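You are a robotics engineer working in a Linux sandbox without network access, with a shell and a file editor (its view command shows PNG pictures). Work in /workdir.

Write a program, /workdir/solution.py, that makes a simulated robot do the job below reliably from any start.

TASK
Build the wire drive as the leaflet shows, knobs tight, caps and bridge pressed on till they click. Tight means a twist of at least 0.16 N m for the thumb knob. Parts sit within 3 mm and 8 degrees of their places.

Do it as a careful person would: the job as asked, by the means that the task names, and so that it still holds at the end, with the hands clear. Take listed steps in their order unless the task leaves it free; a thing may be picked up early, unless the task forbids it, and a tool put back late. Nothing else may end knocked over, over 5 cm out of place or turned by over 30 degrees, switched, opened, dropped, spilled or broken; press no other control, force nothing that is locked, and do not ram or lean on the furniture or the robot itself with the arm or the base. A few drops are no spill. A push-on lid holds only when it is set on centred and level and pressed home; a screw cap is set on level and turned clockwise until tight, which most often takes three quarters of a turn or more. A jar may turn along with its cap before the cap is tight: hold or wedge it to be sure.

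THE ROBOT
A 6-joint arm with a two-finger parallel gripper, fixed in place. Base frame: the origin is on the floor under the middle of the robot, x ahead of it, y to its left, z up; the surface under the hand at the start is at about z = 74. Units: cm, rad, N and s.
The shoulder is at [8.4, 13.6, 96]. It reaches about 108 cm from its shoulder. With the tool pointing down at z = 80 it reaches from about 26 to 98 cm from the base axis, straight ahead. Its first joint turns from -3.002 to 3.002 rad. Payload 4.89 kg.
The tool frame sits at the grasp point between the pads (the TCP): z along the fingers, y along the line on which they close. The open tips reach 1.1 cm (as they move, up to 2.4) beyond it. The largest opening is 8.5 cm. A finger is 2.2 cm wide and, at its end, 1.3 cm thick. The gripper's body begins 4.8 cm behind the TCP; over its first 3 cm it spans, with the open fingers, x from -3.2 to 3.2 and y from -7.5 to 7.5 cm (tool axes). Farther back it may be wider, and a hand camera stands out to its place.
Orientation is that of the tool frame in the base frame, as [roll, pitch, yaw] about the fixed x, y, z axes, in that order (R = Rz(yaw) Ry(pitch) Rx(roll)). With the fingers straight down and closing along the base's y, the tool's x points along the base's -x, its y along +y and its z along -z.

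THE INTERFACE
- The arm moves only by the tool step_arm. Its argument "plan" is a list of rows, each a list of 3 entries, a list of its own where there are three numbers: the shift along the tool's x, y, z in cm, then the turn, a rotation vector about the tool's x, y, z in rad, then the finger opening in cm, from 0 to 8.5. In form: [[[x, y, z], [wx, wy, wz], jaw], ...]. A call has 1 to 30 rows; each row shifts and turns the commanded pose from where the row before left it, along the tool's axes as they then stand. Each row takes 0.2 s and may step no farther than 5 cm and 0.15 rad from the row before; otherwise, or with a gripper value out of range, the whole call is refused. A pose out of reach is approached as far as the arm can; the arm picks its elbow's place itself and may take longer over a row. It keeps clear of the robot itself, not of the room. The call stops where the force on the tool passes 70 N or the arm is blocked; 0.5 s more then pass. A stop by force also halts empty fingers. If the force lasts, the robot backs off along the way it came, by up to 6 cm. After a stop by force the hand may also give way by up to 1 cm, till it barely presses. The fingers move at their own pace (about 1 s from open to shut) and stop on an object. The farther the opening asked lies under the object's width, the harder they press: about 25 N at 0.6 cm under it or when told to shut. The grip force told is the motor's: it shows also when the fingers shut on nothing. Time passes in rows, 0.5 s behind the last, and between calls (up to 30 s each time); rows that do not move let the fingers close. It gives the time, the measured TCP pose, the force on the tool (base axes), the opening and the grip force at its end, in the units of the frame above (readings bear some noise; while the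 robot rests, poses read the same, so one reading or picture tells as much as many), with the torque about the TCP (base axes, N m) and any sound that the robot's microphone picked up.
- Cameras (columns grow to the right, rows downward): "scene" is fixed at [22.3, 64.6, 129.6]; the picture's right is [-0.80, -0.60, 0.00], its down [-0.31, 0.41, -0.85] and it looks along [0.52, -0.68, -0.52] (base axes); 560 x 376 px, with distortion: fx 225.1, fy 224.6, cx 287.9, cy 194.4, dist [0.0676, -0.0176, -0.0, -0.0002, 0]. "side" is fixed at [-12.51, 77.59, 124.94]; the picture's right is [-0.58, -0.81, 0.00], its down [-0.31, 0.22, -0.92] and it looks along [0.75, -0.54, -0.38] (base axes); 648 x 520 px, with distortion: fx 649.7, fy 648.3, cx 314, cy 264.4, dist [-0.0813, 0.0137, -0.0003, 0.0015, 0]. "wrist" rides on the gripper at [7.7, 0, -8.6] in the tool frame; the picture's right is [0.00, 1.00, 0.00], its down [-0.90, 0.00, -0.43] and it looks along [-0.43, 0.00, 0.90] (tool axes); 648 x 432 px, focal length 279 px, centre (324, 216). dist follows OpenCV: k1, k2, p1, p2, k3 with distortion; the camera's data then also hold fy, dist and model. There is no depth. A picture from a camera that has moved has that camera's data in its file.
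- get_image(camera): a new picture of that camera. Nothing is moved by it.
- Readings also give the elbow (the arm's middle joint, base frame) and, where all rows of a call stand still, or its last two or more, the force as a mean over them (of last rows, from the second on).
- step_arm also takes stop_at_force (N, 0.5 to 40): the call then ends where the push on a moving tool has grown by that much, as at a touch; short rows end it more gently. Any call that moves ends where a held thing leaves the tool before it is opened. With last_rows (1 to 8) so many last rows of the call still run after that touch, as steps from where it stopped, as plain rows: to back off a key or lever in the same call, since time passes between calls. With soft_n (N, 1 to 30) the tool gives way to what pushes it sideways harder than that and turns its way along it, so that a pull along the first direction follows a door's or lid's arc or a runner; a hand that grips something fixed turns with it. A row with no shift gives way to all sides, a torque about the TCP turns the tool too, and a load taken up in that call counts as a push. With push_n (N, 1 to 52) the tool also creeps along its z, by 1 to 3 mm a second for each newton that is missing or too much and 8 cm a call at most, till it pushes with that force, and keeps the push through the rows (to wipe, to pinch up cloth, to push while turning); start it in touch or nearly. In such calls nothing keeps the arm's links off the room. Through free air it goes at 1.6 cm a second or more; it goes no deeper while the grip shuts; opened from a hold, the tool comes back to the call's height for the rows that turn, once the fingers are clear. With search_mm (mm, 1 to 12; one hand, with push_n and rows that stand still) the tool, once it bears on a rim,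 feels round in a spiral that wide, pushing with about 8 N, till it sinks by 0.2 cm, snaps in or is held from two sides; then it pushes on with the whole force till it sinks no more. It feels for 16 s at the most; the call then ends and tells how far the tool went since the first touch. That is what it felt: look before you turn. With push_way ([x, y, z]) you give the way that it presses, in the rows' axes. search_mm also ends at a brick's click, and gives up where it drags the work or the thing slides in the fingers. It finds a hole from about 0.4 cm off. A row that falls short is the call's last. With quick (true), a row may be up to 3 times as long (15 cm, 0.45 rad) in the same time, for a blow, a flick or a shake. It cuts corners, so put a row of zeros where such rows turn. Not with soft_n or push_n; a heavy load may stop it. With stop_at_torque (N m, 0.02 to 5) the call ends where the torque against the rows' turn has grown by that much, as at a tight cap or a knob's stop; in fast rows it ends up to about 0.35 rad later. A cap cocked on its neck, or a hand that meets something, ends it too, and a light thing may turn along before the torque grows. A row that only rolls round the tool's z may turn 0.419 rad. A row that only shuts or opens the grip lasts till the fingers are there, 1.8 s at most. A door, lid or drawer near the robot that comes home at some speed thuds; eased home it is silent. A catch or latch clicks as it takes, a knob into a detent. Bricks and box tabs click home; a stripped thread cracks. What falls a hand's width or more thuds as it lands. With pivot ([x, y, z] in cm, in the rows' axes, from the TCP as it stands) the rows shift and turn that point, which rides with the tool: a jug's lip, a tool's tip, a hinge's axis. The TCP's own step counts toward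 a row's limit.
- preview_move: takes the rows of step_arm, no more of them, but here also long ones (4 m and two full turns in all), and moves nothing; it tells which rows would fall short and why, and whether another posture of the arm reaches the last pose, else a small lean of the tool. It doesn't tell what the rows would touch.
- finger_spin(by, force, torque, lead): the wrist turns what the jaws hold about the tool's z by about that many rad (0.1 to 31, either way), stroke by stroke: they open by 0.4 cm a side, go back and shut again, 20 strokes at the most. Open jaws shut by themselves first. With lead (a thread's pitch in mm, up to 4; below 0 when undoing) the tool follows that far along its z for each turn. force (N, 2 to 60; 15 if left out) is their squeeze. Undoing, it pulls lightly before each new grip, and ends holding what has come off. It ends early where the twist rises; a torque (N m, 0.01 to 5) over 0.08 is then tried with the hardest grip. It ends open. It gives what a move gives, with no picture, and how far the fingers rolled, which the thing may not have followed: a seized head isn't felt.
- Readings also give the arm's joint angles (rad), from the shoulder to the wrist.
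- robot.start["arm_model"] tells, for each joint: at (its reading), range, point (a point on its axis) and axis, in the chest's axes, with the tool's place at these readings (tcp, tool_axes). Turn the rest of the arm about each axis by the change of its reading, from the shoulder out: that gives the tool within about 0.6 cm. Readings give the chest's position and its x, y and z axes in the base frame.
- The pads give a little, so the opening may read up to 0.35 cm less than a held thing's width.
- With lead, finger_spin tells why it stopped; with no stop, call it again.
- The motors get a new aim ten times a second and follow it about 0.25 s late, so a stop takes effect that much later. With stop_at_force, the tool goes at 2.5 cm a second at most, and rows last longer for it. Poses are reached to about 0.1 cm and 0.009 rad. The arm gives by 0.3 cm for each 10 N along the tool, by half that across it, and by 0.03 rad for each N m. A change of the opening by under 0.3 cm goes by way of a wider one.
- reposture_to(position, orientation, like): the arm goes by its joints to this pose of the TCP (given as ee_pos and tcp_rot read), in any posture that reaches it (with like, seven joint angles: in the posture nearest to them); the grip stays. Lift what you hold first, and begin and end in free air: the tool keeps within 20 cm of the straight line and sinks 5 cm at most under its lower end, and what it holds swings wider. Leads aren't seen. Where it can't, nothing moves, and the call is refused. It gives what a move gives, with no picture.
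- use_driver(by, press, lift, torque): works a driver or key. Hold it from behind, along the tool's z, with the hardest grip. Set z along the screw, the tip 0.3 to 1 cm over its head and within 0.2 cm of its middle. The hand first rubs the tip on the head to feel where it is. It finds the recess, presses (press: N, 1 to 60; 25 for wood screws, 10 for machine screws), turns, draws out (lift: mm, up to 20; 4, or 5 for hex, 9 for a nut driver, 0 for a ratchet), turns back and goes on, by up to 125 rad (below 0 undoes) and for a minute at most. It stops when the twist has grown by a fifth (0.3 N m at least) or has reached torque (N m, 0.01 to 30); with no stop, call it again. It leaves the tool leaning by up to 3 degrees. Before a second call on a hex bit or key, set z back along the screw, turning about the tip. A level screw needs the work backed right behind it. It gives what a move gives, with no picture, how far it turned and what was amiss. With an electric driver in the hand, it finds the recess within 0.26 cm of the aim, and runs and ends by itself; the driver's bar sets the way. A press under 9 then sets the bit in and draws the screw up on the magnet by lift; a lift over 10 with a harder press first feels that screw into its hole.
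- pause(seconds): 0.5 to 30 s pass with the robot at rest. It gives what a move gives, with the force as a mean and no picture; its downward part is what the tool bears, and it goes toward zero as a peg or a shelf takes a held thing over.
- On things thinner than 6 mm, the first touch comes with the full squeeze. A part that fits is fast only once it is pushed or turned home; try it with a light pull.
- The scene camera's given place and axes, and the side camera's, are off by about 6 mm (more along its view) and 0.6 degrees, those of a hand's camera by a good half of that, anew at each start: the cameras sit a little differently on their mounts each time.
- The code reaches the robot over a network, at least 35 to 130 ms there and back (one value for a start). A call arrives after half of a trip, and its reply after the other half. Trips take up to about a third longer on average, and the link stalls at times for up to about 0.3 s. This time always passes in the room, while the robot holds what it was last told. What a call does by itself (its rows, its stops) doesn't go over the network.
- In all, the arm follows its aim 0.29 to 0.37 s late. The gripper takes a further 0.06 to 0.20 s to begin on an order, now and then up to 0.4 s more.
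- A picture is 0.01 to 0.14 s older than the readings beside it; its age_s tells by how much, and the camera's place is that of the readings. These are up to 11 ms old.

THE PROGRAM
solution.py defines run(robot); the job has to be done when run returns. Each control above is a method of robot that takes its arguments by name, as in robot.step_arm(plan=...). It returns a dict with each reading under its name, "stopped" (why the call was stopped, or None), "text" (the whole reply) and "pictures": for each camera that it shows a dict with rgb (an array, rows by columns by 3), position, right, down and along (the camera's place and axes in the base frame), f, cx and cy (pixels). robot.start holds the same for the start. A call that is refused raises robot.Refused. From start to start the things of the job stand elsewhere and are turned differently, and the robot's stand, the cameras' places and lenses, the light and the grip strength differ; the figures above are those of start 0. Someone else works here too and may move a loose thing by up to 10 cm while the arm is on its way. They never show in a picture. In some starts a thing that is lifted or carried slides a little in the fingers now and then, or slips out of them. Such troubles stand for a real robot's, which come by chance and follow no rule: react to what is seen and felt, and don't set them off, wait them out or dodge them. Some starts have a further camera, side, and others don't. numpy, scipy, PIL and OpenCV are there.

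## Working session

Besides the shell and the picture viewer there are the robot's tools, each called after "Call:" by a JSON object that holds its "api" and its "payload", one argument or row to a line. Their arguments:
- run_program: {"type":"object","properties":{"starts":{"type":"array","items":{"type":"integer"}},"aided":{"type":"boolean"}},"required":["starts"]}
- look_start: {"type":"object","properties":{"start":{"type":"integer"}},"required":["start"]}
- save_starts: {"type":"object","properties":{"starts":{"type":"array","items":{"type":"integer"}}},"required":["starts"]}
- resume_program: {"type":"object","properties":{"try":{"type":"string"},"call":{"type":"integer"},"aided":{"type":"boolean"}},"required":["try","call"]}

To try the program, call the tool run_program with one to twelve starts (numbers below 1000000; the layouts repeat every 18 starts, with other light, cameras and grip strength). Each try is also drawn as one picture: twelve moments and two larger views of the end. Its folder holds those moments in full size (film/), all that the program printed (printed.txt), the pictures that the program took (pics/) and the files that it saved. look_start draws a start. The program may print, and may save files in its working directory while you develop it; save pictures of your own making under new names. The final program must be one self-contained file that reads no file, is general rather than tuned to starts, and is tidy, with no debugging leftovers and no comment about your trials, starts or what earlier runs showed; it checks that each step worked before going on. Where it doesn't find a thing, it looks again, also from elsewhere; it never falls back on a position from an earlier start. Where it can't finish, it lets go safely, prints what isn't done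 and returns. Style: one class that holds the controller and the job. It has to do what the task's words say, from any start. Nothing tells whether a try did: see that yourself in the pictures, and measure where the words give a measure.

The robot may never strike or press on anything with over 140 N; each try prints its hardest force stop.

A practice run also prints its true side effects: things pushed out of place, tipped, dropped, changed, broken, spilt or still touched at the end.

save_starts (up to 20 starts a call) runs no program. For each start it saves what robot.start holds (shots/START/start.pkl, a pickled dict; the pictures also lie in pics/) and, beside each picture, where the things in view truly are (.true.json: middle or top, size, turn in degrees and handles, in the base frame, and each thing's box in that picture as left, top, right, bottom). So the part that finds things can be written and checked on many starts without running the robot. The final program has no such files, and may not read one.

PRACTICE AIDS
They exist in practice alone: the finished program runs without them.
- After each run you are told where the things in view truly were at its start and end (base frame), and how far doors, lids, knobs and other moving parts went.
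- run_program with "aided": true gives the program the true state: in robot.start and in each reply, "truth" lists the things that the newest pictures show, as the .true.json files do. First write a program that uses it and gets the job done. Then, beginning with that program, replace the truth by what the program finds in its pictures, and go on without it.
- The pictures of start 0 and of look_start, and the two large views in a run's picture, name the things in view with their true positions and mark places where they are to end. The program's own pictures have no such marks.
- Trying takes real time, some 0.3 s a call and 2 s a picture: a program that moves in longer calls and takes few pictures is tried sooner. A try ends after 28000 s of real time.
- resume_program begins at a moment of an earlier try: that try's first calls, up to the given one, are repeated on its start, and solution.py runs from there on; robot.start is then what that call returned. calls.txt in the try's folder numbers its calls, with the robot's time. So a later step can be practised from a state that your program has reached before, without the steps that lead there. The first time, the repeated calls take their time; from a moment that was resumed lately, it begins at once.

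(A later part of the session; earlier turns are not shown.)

```bash
cd /workdir && sed -n 1130,1492p solution.py
```

```text
        high = points[points[:, 2] > joints[:, 2].min() - 10]
        wrist = np.linalg.norm(high[:, None] - joints, axis=2).min(initial=joints[:, 2].min() - self.bench) - 7
        return min(wrist, gap_to(hand_boxes(opening), local[near]))

    def over(self, hand):
        """A pose at travelling height, above another as nearly as the arm can."""
        low = lowest(hand, self.jaw)
        if self.held:
            low = min(low, apply(hand @ self.held.frame, self.held.kind.corners)[:, 2].min())
        hand = raised(hand, max(0, self.bench + CRUISE - low))
        inward = unit((self.arm.base - hand[:3, 3]) * (1, 1, 0))
        return next((shifted(hand, inward * by) for by in np.arange(0, 15, 0.5)
                     if self.posture(shifted(hand, inward * by)).spare > 0.3), hand)

    def path_gap(self, way):
        """The least gap between the leaflet and the hand, with what it holds, along a way."""
        points, gaps = apply(self.leaflet, LEAFLET_STAND.points), []
        for start, end in zip(map(self.coordinates, way), map(self.coordinates, way[1:])):
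            count = 2 + int(np.linalg.norm((end - start) * (1, 1, 1, 10, 20, 20)) / 3)
            for point in np.linspace(start, end, count):
                hand = hand_pose(point[:3], point[3], point[4:])
                gaps.append(self.clearance(hand, self.jaw, points))
                if self.held:
                    corners = apply(self.held.frame, self.held.kind.corners)
                    gaps.append(gap_to([np.c_[corners.min(0), corners.max(0)]], apply(inverse(hand), points)))
        return min(gaps)

    def travel(self, goal, jaw=None):
        """Goes up, across and down to a pose, passing in front of the leaflet."""
        if jaw is not None:
            self.jaw = jaw
        start, end = self.over(self.aim), self.over(goal)
        way = [start, end]
        if self.leaflet is not None:
            enough = min(3, self.path_gap([start, start]) - 0.3, self.path_gap([end, end]) - 0.3)
            for lane in np.arange(max(start[0, 3], end[0, 3]), 45, -4):
                if self.path_gap(way) >= enough:
                    break
                way = [start, *(shifted(hand, (min(0, lane - hand[0, 3]), 0, 0)) for hand in (start, end)), end]
        return self.move(*way, goal, stride=2.4 if self.held else 4.8, rest=1)

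    # ------------------------------------------------------------ looking

    def look_from(self, hands):
        views = []
        for hand in hands:
            self.travel(hand, jaw=0)
            views.append(self.picture())
        return views

    def survey(self):
        """Finds the housing and the leaflet, calibrates the camera on the housing and lists the parts."""
        views = []
        self.move(raised(self.aim, max(0, self.bench + 33 - self.aim[2, 3])), jaw=0)
        for turn in (0.0, 0.2, -0.2):
            views += self.look_from(self.survey_poses(turn))
            self.tone = bench_tone(views)
            self.sift(views, [])
            self.housing, self.leaflet = find_housing(views, self.bench), find_leaflet(views, self.bench)
            if self.housing is not None and self.leaflet is not None:
                break
        if self.housing is None:
            raise Trouble("the housing was not found")
        views += self.measure_housing()
        views = [make_view(view.picture, self.mount, view.opening) for view in views]
        if self.leaflet is not None:
            self.leaflet = refine(views, LEAFLET, self.leaflet, (1, 1, 0, 0, 0, 0.1), widths=(3, 2, 1.2, 0.8))
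        for seat in self.seats:
            seat.frame = self.housing @ seat.place
        self.study(views)
        self.ground = ConvexHull(self.obstacles()[:, :2]).equations
        self.work_views = self.look_at_work()
        self.clarity = agreement(self.work_views, HOUSING, self.housing)

    def measure_housing(self):
        """Measures the housing, the bench's height and the camera's mount. Gives the pictures."""
        hands = [self.viewpoint(apply(self.housing, (x, 0, 0)), distance, yaw_of(self.housing) + PI / 2 + yaw, lean)
                 for x, distance, yaw, lean in ((0, 32, 0, (0, 0)), (-6, 19, -1.4, (0, 0)), (0, 26, -2.4, (0, 0)),
                                                (4, 22, -0.7, (0, -0.3)), (-5, 21, 0, (0.35, 0)),
                                                (5, 21, 0.4, (-0.35, 0)), (6, 19, 1.6, (0, 0)), (0, 24, 2.6, (0, 0)))]
        views = self.look_from(hand for hand in hands
                               if self.reachable(hand) and self.clearance(hand, 0, self.obstacles()) > 2.5)
        self.housing, self.mount = calibrate(views, self.housing, self.mount)
        if agreement(views, HOUSING, self.housing) < 0.35:
            raise Trouble("the housing could not be measured")
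        self.bench = self.housing[2, 3] - HOUSING_HEIGHT
        return views

    def sift(self, views, things):
        """Sorts the pictures' pixels by colour, and leaves open to the search what known things do not cover."""
        for view in views:
            view.colours, view.open = colours(view, self.tone), view.free.copy()
        for shape, frame in things:
            rule_out(views, shape, frame)

    def study(self, views):
        """Brings the list of loose parts up to date with new pictures."""
        fixtures, doubtful = self.fixtures(), []
        self.sift(views, fixtures)
        for part in self.loose:
            near = showing(views, middle_of(part), part.kind.radius)
            match, sight = overlap(near, part.kind, part.frame)
            closer = near and distance_to(near[0], middle_of(part)) < min(CLOSE, 0.75 * part.distance)
            if sight > 0.7 and (match < 0.65 or closer) and not part.examined:
                doubtful.append((part, near))
            else:
                rule_out(views, part.kind, part.frame)
        kinds = [kind for kind in KINDS if any(seat.kind is kind for seat in self.open_seats())]
        found = find_parts(views, self.bench, kinds, self.upset, fixtures)
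        for part, near in doubtful:
            if any(np.linalg.norm(middle_of(new) - middle_of(part)) < 2.5 for new in found):
                self.forget(part)
            else:
                self.remeasure(part, near)
        self.loose += found

    def remeasure(self, part, views):
        """Fits a known part to the edges in new pictures, or forgets it if it is no longer there."""
        frame = settle(views, part.kind, part.frame, self.fixtures(), 0.5)
        distance = distance_to(views[0], middle_of(part))
        if agreement(views, part.kind, frame, self.fixtures()) < 0.55:
            self.forget(part)
        elif distance < max(CLOSE, part.distance):
            part.frame, part.distance = frame, distance

    def forget(self, part):
        self.loose = [other for other in self.loose if other is not part]

    def open_seats(self):
        return [seat for seat in self.seats if seat not in self.mounted]

    def look_at(self, spot, distance, bearings, slant=0.55):
        """Pictures of a spot at a slant, from those bearings that the arm can take, counted from its own."""
        out, points, hands = unit((spot - self.arm.base)[:2]), self.obstacles(), []
        for bearing in np.arctan2(out[1], out[0]) + np.array(bearings):
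            tries = (self.viewpoint(spot, distance + back, bearing, lean * out[::-1] * (1, -1), aside)
                     for lean, aside, back in product((0, 0.25, 0.5, -0.3), (slant, -slant), (0, 5, 10)))
            hands += islice((hand for hand in tries if self.reachable(hand) and self.clearance(hand, 0, points) > 2), 1)
        return self.look_from(hands)

    def look_at_work(self):
        """Pictures of the whole housing, from the same four places each time."""
        return self.look_at(apply(self.housing, (0, 0, 1)), 27, (-2.35, -0.8, 0.8, 2.35), slant=0.5)

    def look_closely(self, spot):
        """Pictures of a spot from three sides and from above."""
        return self.look_at(spot, 21, ALL_ROUND) + self.look_at(spot, 24, (0,), slant=0)

    def examine(self, part):
        """Tells from close by whether a supposed part on the bench is one, and which way up it lies."""
        spot = middle_of(part)
        views = self.look_closely(spot)
        self.forget(part)
        self.study(views)
        if views and all(np.linalg.norm(middle_of(other) - spot) > 2 for other in self.loose):
            self.loose.append(part)
            self.remeasure(part, views)
        for other in self.loose:
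            if np.linalg.norm(middle_of(other) - spot) < 3:
                other.examined = True
                if other.kind.symmetry > 2 and abs(other.frame[2, 2]) < 0.5:
                    other.frame = fit_any_way(views, other.kind, turned_over(other.kind, other.frame), self.fixtures())
                if other.kind is BRIDGE and abs(other.frame[2, 0]) < 0.1:
                    self.look_for_holes(other)

    def look_for_holes(self, bridge):
        """The bridge is almost square across, so only its holes tell which way up it lies. Upright it shows none."""
        x, y, _ = middle_of(bridge) - self.arm.base
        bearings = yaw_of(bridge.frame) - np.arctan2(y, x) + np.array([-0.4, 0.4, PI - 0.4, PI + 0.4])
        views = self.look_at(middle_of(bridge), 21, np.sort(wrap(bearings)), slant=0.7)
        frames = [bridge.frame @ pose(BRIDGE.middle, (step * PI / 2, 0, 0)) @ pose(-BRIDGE.middle) for step in range(4)]
        bridge.frame = max(frames, key=lambda frame: hole_contrast(views, frame) + 0.08 * (frame[2, 2] > 0.9))

    def pin_down(self, kind, frames):
        """A part at any slant near one of some poses, measured from close by, or None."""
        views, others = self.look_closely(apply(frames[0], kind.middle)), self.things()
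        frame = fit_any_way(views, kind, frames, others)
        mark = agreement(views, kind, frame, others) / self.clarity
        return Record(kind=kind, frame=frame, mark=1 + mark, distance=0, examined=True) if mark > 0.8 else None

    def on_leaflet(self, point):
        """Whether a point is up on the leaflet, where no part can rest but the print may look like one."""
        return self.leaflet is not None and gap_to([((-24, 24), (0, 25), (3, 30))],
                                                   apply(inverse(self.leaflet), [point])) < 0

    def find_fallen(self, kind, views, spot, reach):
        """Looks round a spot for a part that lies on or against something, where the pictures are marked changed."""
        others, frames = self.things(), filling_poses(views, kind, self.housing, spot, reach)
        fits = [fit_freely(views, kind, frame, others) for frame in frames
                if not self.on_leaflet(apply(frame, kind.middle))]
        if not fits:
            return
        marks = [min(0.6, changed_share(views, kind, fit)) + agreement(views, kind, fit, others) for fit in fits]
        best = fits[np.argmax(marks)]
        gap = KDTree(self.obstacles()).query(apply(best, kind.points))[0].min()
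        if max(marks) > 0.95 and (gap < 0.6 or apply(best, kind.middle)[2] > self.housing[2, 3]):
            part = self.pin_down(kind, turned_over(kind, best))
            if part:
                self.loose.append(part)

    def search_housing(self, kind):
        """Looks whether a part fell onto the housing, or knocked a guide out of its pocket. Gives the pictures."""
        views = self.look_at_work()
        mark_changes(self.work_views, views, self.housing)
        self.sift(views, [])
        self.find_fallen(kind, views, apply(self.housing, (0, 1, 0)), (24, 16))
        self.confirm_guides(views)
        return views

    def search_heap(self, kind, views):
        """Looks whether a part fell onto another, where most patches of its colour are still unexplained."""
        self.loose = [part for other in KINDS for part in self.likeliest(other)]
        self.sift(views, self.things())
        spots = np.reshape([patch.spot for patch in patches(views, self.bench) if patch.colour == kind.colour], (-1, 3))
        spots = spots[KDTree(self.obstacles()).query(spots)[0] < kind.radius + 1]
        if len(spots):
            spot = spots[max(KDTree(spots).query_ball_point(spots, kind.radius + 1), key=len)].mean(0)
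            views = self.look_closely(spot)
            self.sift(views, self.things())
            for view in views:
                view.changed = 0.7 + 0.3 * view.open
            self.find_fallen(kind, views, spot, (kind.radius + 3,) * 2)

    def likeliest(self, kind):
        """The best supposed parts of a kind, no more than there can be."""
        parts = sorted((part for part in self.loose if part.kind is kind), key=lambda part: -part.mark)
        return parts[:sum(seat.kind is kind for seat in self.open_seats())]

    def missing(self, kind):
        return sum(part.kind is kind for part in self.loose) < sum(seat.kind is kind for seat in self.open_seats())

    def search_views(self, kind):
        """Pictures from round the place where a part was lost, and then of the whole bench from ever new places."""
        if self.lost_at is not None:
            spot, self.lost_at = np.r_[self.lost_at[:2], self.bench], None
            if (np.abs(apply(inverse(self.housing), spot)[:2]) < (24, 16)).all():
                yield self.search_housing(kind)
            yield self.look_at(spot, 30, ALL_ROUND)
            yield self.look_at(spot, 42, (-1, 1))
        self.upset.append(kind)
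        self.searches += 1
        self.loose = [part for part in self.loose if part.examined or part.kind.colour != kind.colour]
        yield self.look_from(self.survey_poses(wrap(0.17 * self.searches, 0.45)))
        yield self.search_housing(kind)

    def search(self, kind):
        """Looks from place after place until no part of a kind is missing."""
        for views in self.search_views(kind):
            known = list(self.loose)
            self.study(views)
            for part in sorted(self.loose, key=lambda part: -part.mark):
                if part.kind is kind and part in self.loose and part not in known:
                    self.examine(part)
                    if not self.missing(kind):
                        break
            if self.missing(kind):
                self.search_heap(kind, views)
            if not self.missing(kind):
                return
        raise Trouble(f"the {kind.name} was not found")

    # ------------------------------------------------------------ picking up

    def room_for(self, hand, width, points, tight=False):
        """The widest opening with which the hand can come to a pose, and a mark for how much room it has."""
        if not (self.reachable(hand) and self.reachable(backed(hand, STAND_OFF), 0.5)):
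            return None
        for margin, least in [(1.4, 0.3), (1.0, 0.3), (0.7, 0.3)] + [(0.5, 0.05)] * tight:
            gap = self.clearance(hand, width + margin, points)
            if gap > least:
                gap = min(gap, self.clearance(backed(hand, STAND_OFF / 2), width + margin, points))
                return Record(opening=width + margin, mark=margin + min(gap, 1.0)) if gap > least else None
        return None

    def plan_mounting_grip(self, part, seat):
        """The best way to take an upright part so that it can go straight to its seat, or None."""
        if part.frame[2, 2] < 0.99:
            return None
        points, plans = self.obstacles(part), []
        for grip in seat.grips:
            if not self.reachable(seat.frame @ grip):
                continue
            for turn in np.arange(part.kind.symmetry) * 2 * PI / part.kind.symmetry:
                frame = part.frame @ pose(turn=turn)
                plan = self.room_for(frame @ grip, seat.width, points)
                if plan:
                    rolls = [self.posture(hand).roll for hand in (self.aim, frame @ grip, seat.frame @ grip)]
                    plan.mark -= 0.1 * abs(rolls[1] - rolls[0]) + 0.05 * abs(rolls[2] - rolls[1])
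                    plan.mark -= max(0, np.abs(rolls[1:]).max() - 2.3)
                    plan.turn, plan.grip, plan.width = pose(turn=turn), grip, seat.width
                    plan.flat, plan.rest = part.kind in FLAT_SIDED, None
                    plans.append(plan)
        return max(plans, key=lambda plan: plan.mark, default=None)

    def other_grips(self, part):
        """All poses of the hand, upright or leaning, in which it can close on a part as it lies."""
        own, floor = apply(part.frame, part.kind.points), apply(part.frame, part.kind.corners)[:, 2].min()
        for pinch in part.kind.pinches:
            across, square = part.frame[:3, :3] @ pinch.axis, pose(apply(part.frame, pinch.point))
            if abs(across[2]) > 0.6:
                continue
            sideways = unit(np.cross(across, (0, 0, -1)))
            square[:3, :3] = np.c_[sideways, across, np.cross(sideways, across)]
            wide = own[np.abs((own - square[:3, 3]) @ across) > pinch.width / 2 + 0.08]
            reach, fingers = finger_reach(pinch.width), finger_boxes(pinch.width + 0.3)
            for lean, offset in product(np.linspace(-0.96, 0.96, 13), (0, 0.5, -0.5, 0.85, -0.85)):
                for depth in (0.8, 0.6, 0.45, 0.3, 0.15):
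                    hand = square @ pose(turn=(0, lean, 0)) @ pose((offset, 0, depth - reach))
                    if lowest(hand, pinch.width + 0.7) > floor + 0.25 \
                            and gap_to(fingers, apply(inverse(hand), wide)) > 0.12:
                        lever = abs(np.cross(middle_of(part) - square[:3, 3], across)[2])
                        mark = depth - 0.6 * abs(offset) - abs(lean) - abs(across[2]) - 0.05 * lever
                        yield Record(hand=hand, pinch=pinch, mark=mark)
                        if middle_of(part)[2] < self.housing[2, 3] - 0.8:
                            break

    @staticmethod
    def best_rest(part, grip):
        """The most upright rest to which a grip can bring a part, or None.

        A squat part may be let go a little above the bench and at a slant, short of the turn that it needs.
        """
        kind, found = part.kind, []
        for rest in kind.rests:
            up, size = part.frame[:3, :3] @ rest[2, :3], np.ptp(apply(rest, kind.corners), axis=0)
            axis, angle = unit(np.cross(up, (0, 0, 1))), np.arccos(np.clip(up[2], -1, 1))
            gain, squat = 5 * (rest[2, 2] - part.frame[2, 2]), min(1.3, size[:2].min() / size[2])
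            for short in np.arange(0, min(angle, squat) / 3 + 0.01, 0.1) if angle < 2.2 else ():
                slanted = lying(kind, pose(turn=axis * (angle - short)) @ part.frame)
                hand = slanted @ inverse(part.frame) @ grip.hand
                fall = max(0, 0.15 - lowest(hand, grip.pinch.width + 1))
                if hand[2, 2] < -0.5 and fall < 0.9 * squat:
                    found.append(Record(rest=lying(kind, pose(turn=axis * angle) @ part.frame), slanted=slanted,
                                        mark=gain + 3 * (gain > 1) - 4 * short - 4 * fall - hand[2, 2]))
        return max(found, key=lambda choice: choice.mark, default=None)

    def shifting_grips(self, part):
        """The grips with which a part can be put down again, the best first. One that was used before counts less."""
        tips_any_way, grips = part.kind.symmetry == ROUND and part.frame[2, 2] < -0.99, []
        turns = [pose(turn=step * PI / 4) for step in range(8 if tips_any_way else 1)]
        for grip in self.other_grips(part):
            plan = self.best_rest(part, grip)
            if plan:
                plan.grip, plan.width, plan.flat = inverse(part.frame) @ grip.hand, grip.pinch.width, grip.pinch.flat
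                plan.mark += grip.mark - 0.7 * sum(np.abs(plan.grip - used).max() < 0.5 for used in self.used_grips)
                grips += [Record(**vars(plan), turn=turn) for turn in turns]
        return sorted(grips, key=lambda grip: -grip.mark)

    def plan_shifting_grip(self, part, grips):
        """The best of some grips for a part that is too far, too hemmed in or toppled, or None."""
        points, plans = self.obstacles(part), []
        near = points[np.linalg.norm(points - middle_of(part), axis=1) < part.kind.radius + 2.5][::3]
        for grip in grips:
            if any(plan.mark > grip.mark + 2.1 for plan in plans) or len(plans) == 40:
                break
            hand = part.frame @ grip.turn @ grip.grip
            room = gap_to(finger_boxes(grip.width + 0.5), apply(inverse(hand), near)) > 0 \
                and self.room_for(hand, grip.width, points, tight=True)
            if room and lowest(hand, room.opening) > self.bench + 0.15:
                effort = 0.05 * abs(self.posture(hand).roll) + 0.15 * np.linalg.norm(rotvec(inverse(self.aim) @ hand))
                plans.append(Record(**{**vars(grip), "opening": room.opening, "mark": grip.mark + room.mark - effort}))
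        return max(plans, key=lambda plan: plan.mark, default=None)
```

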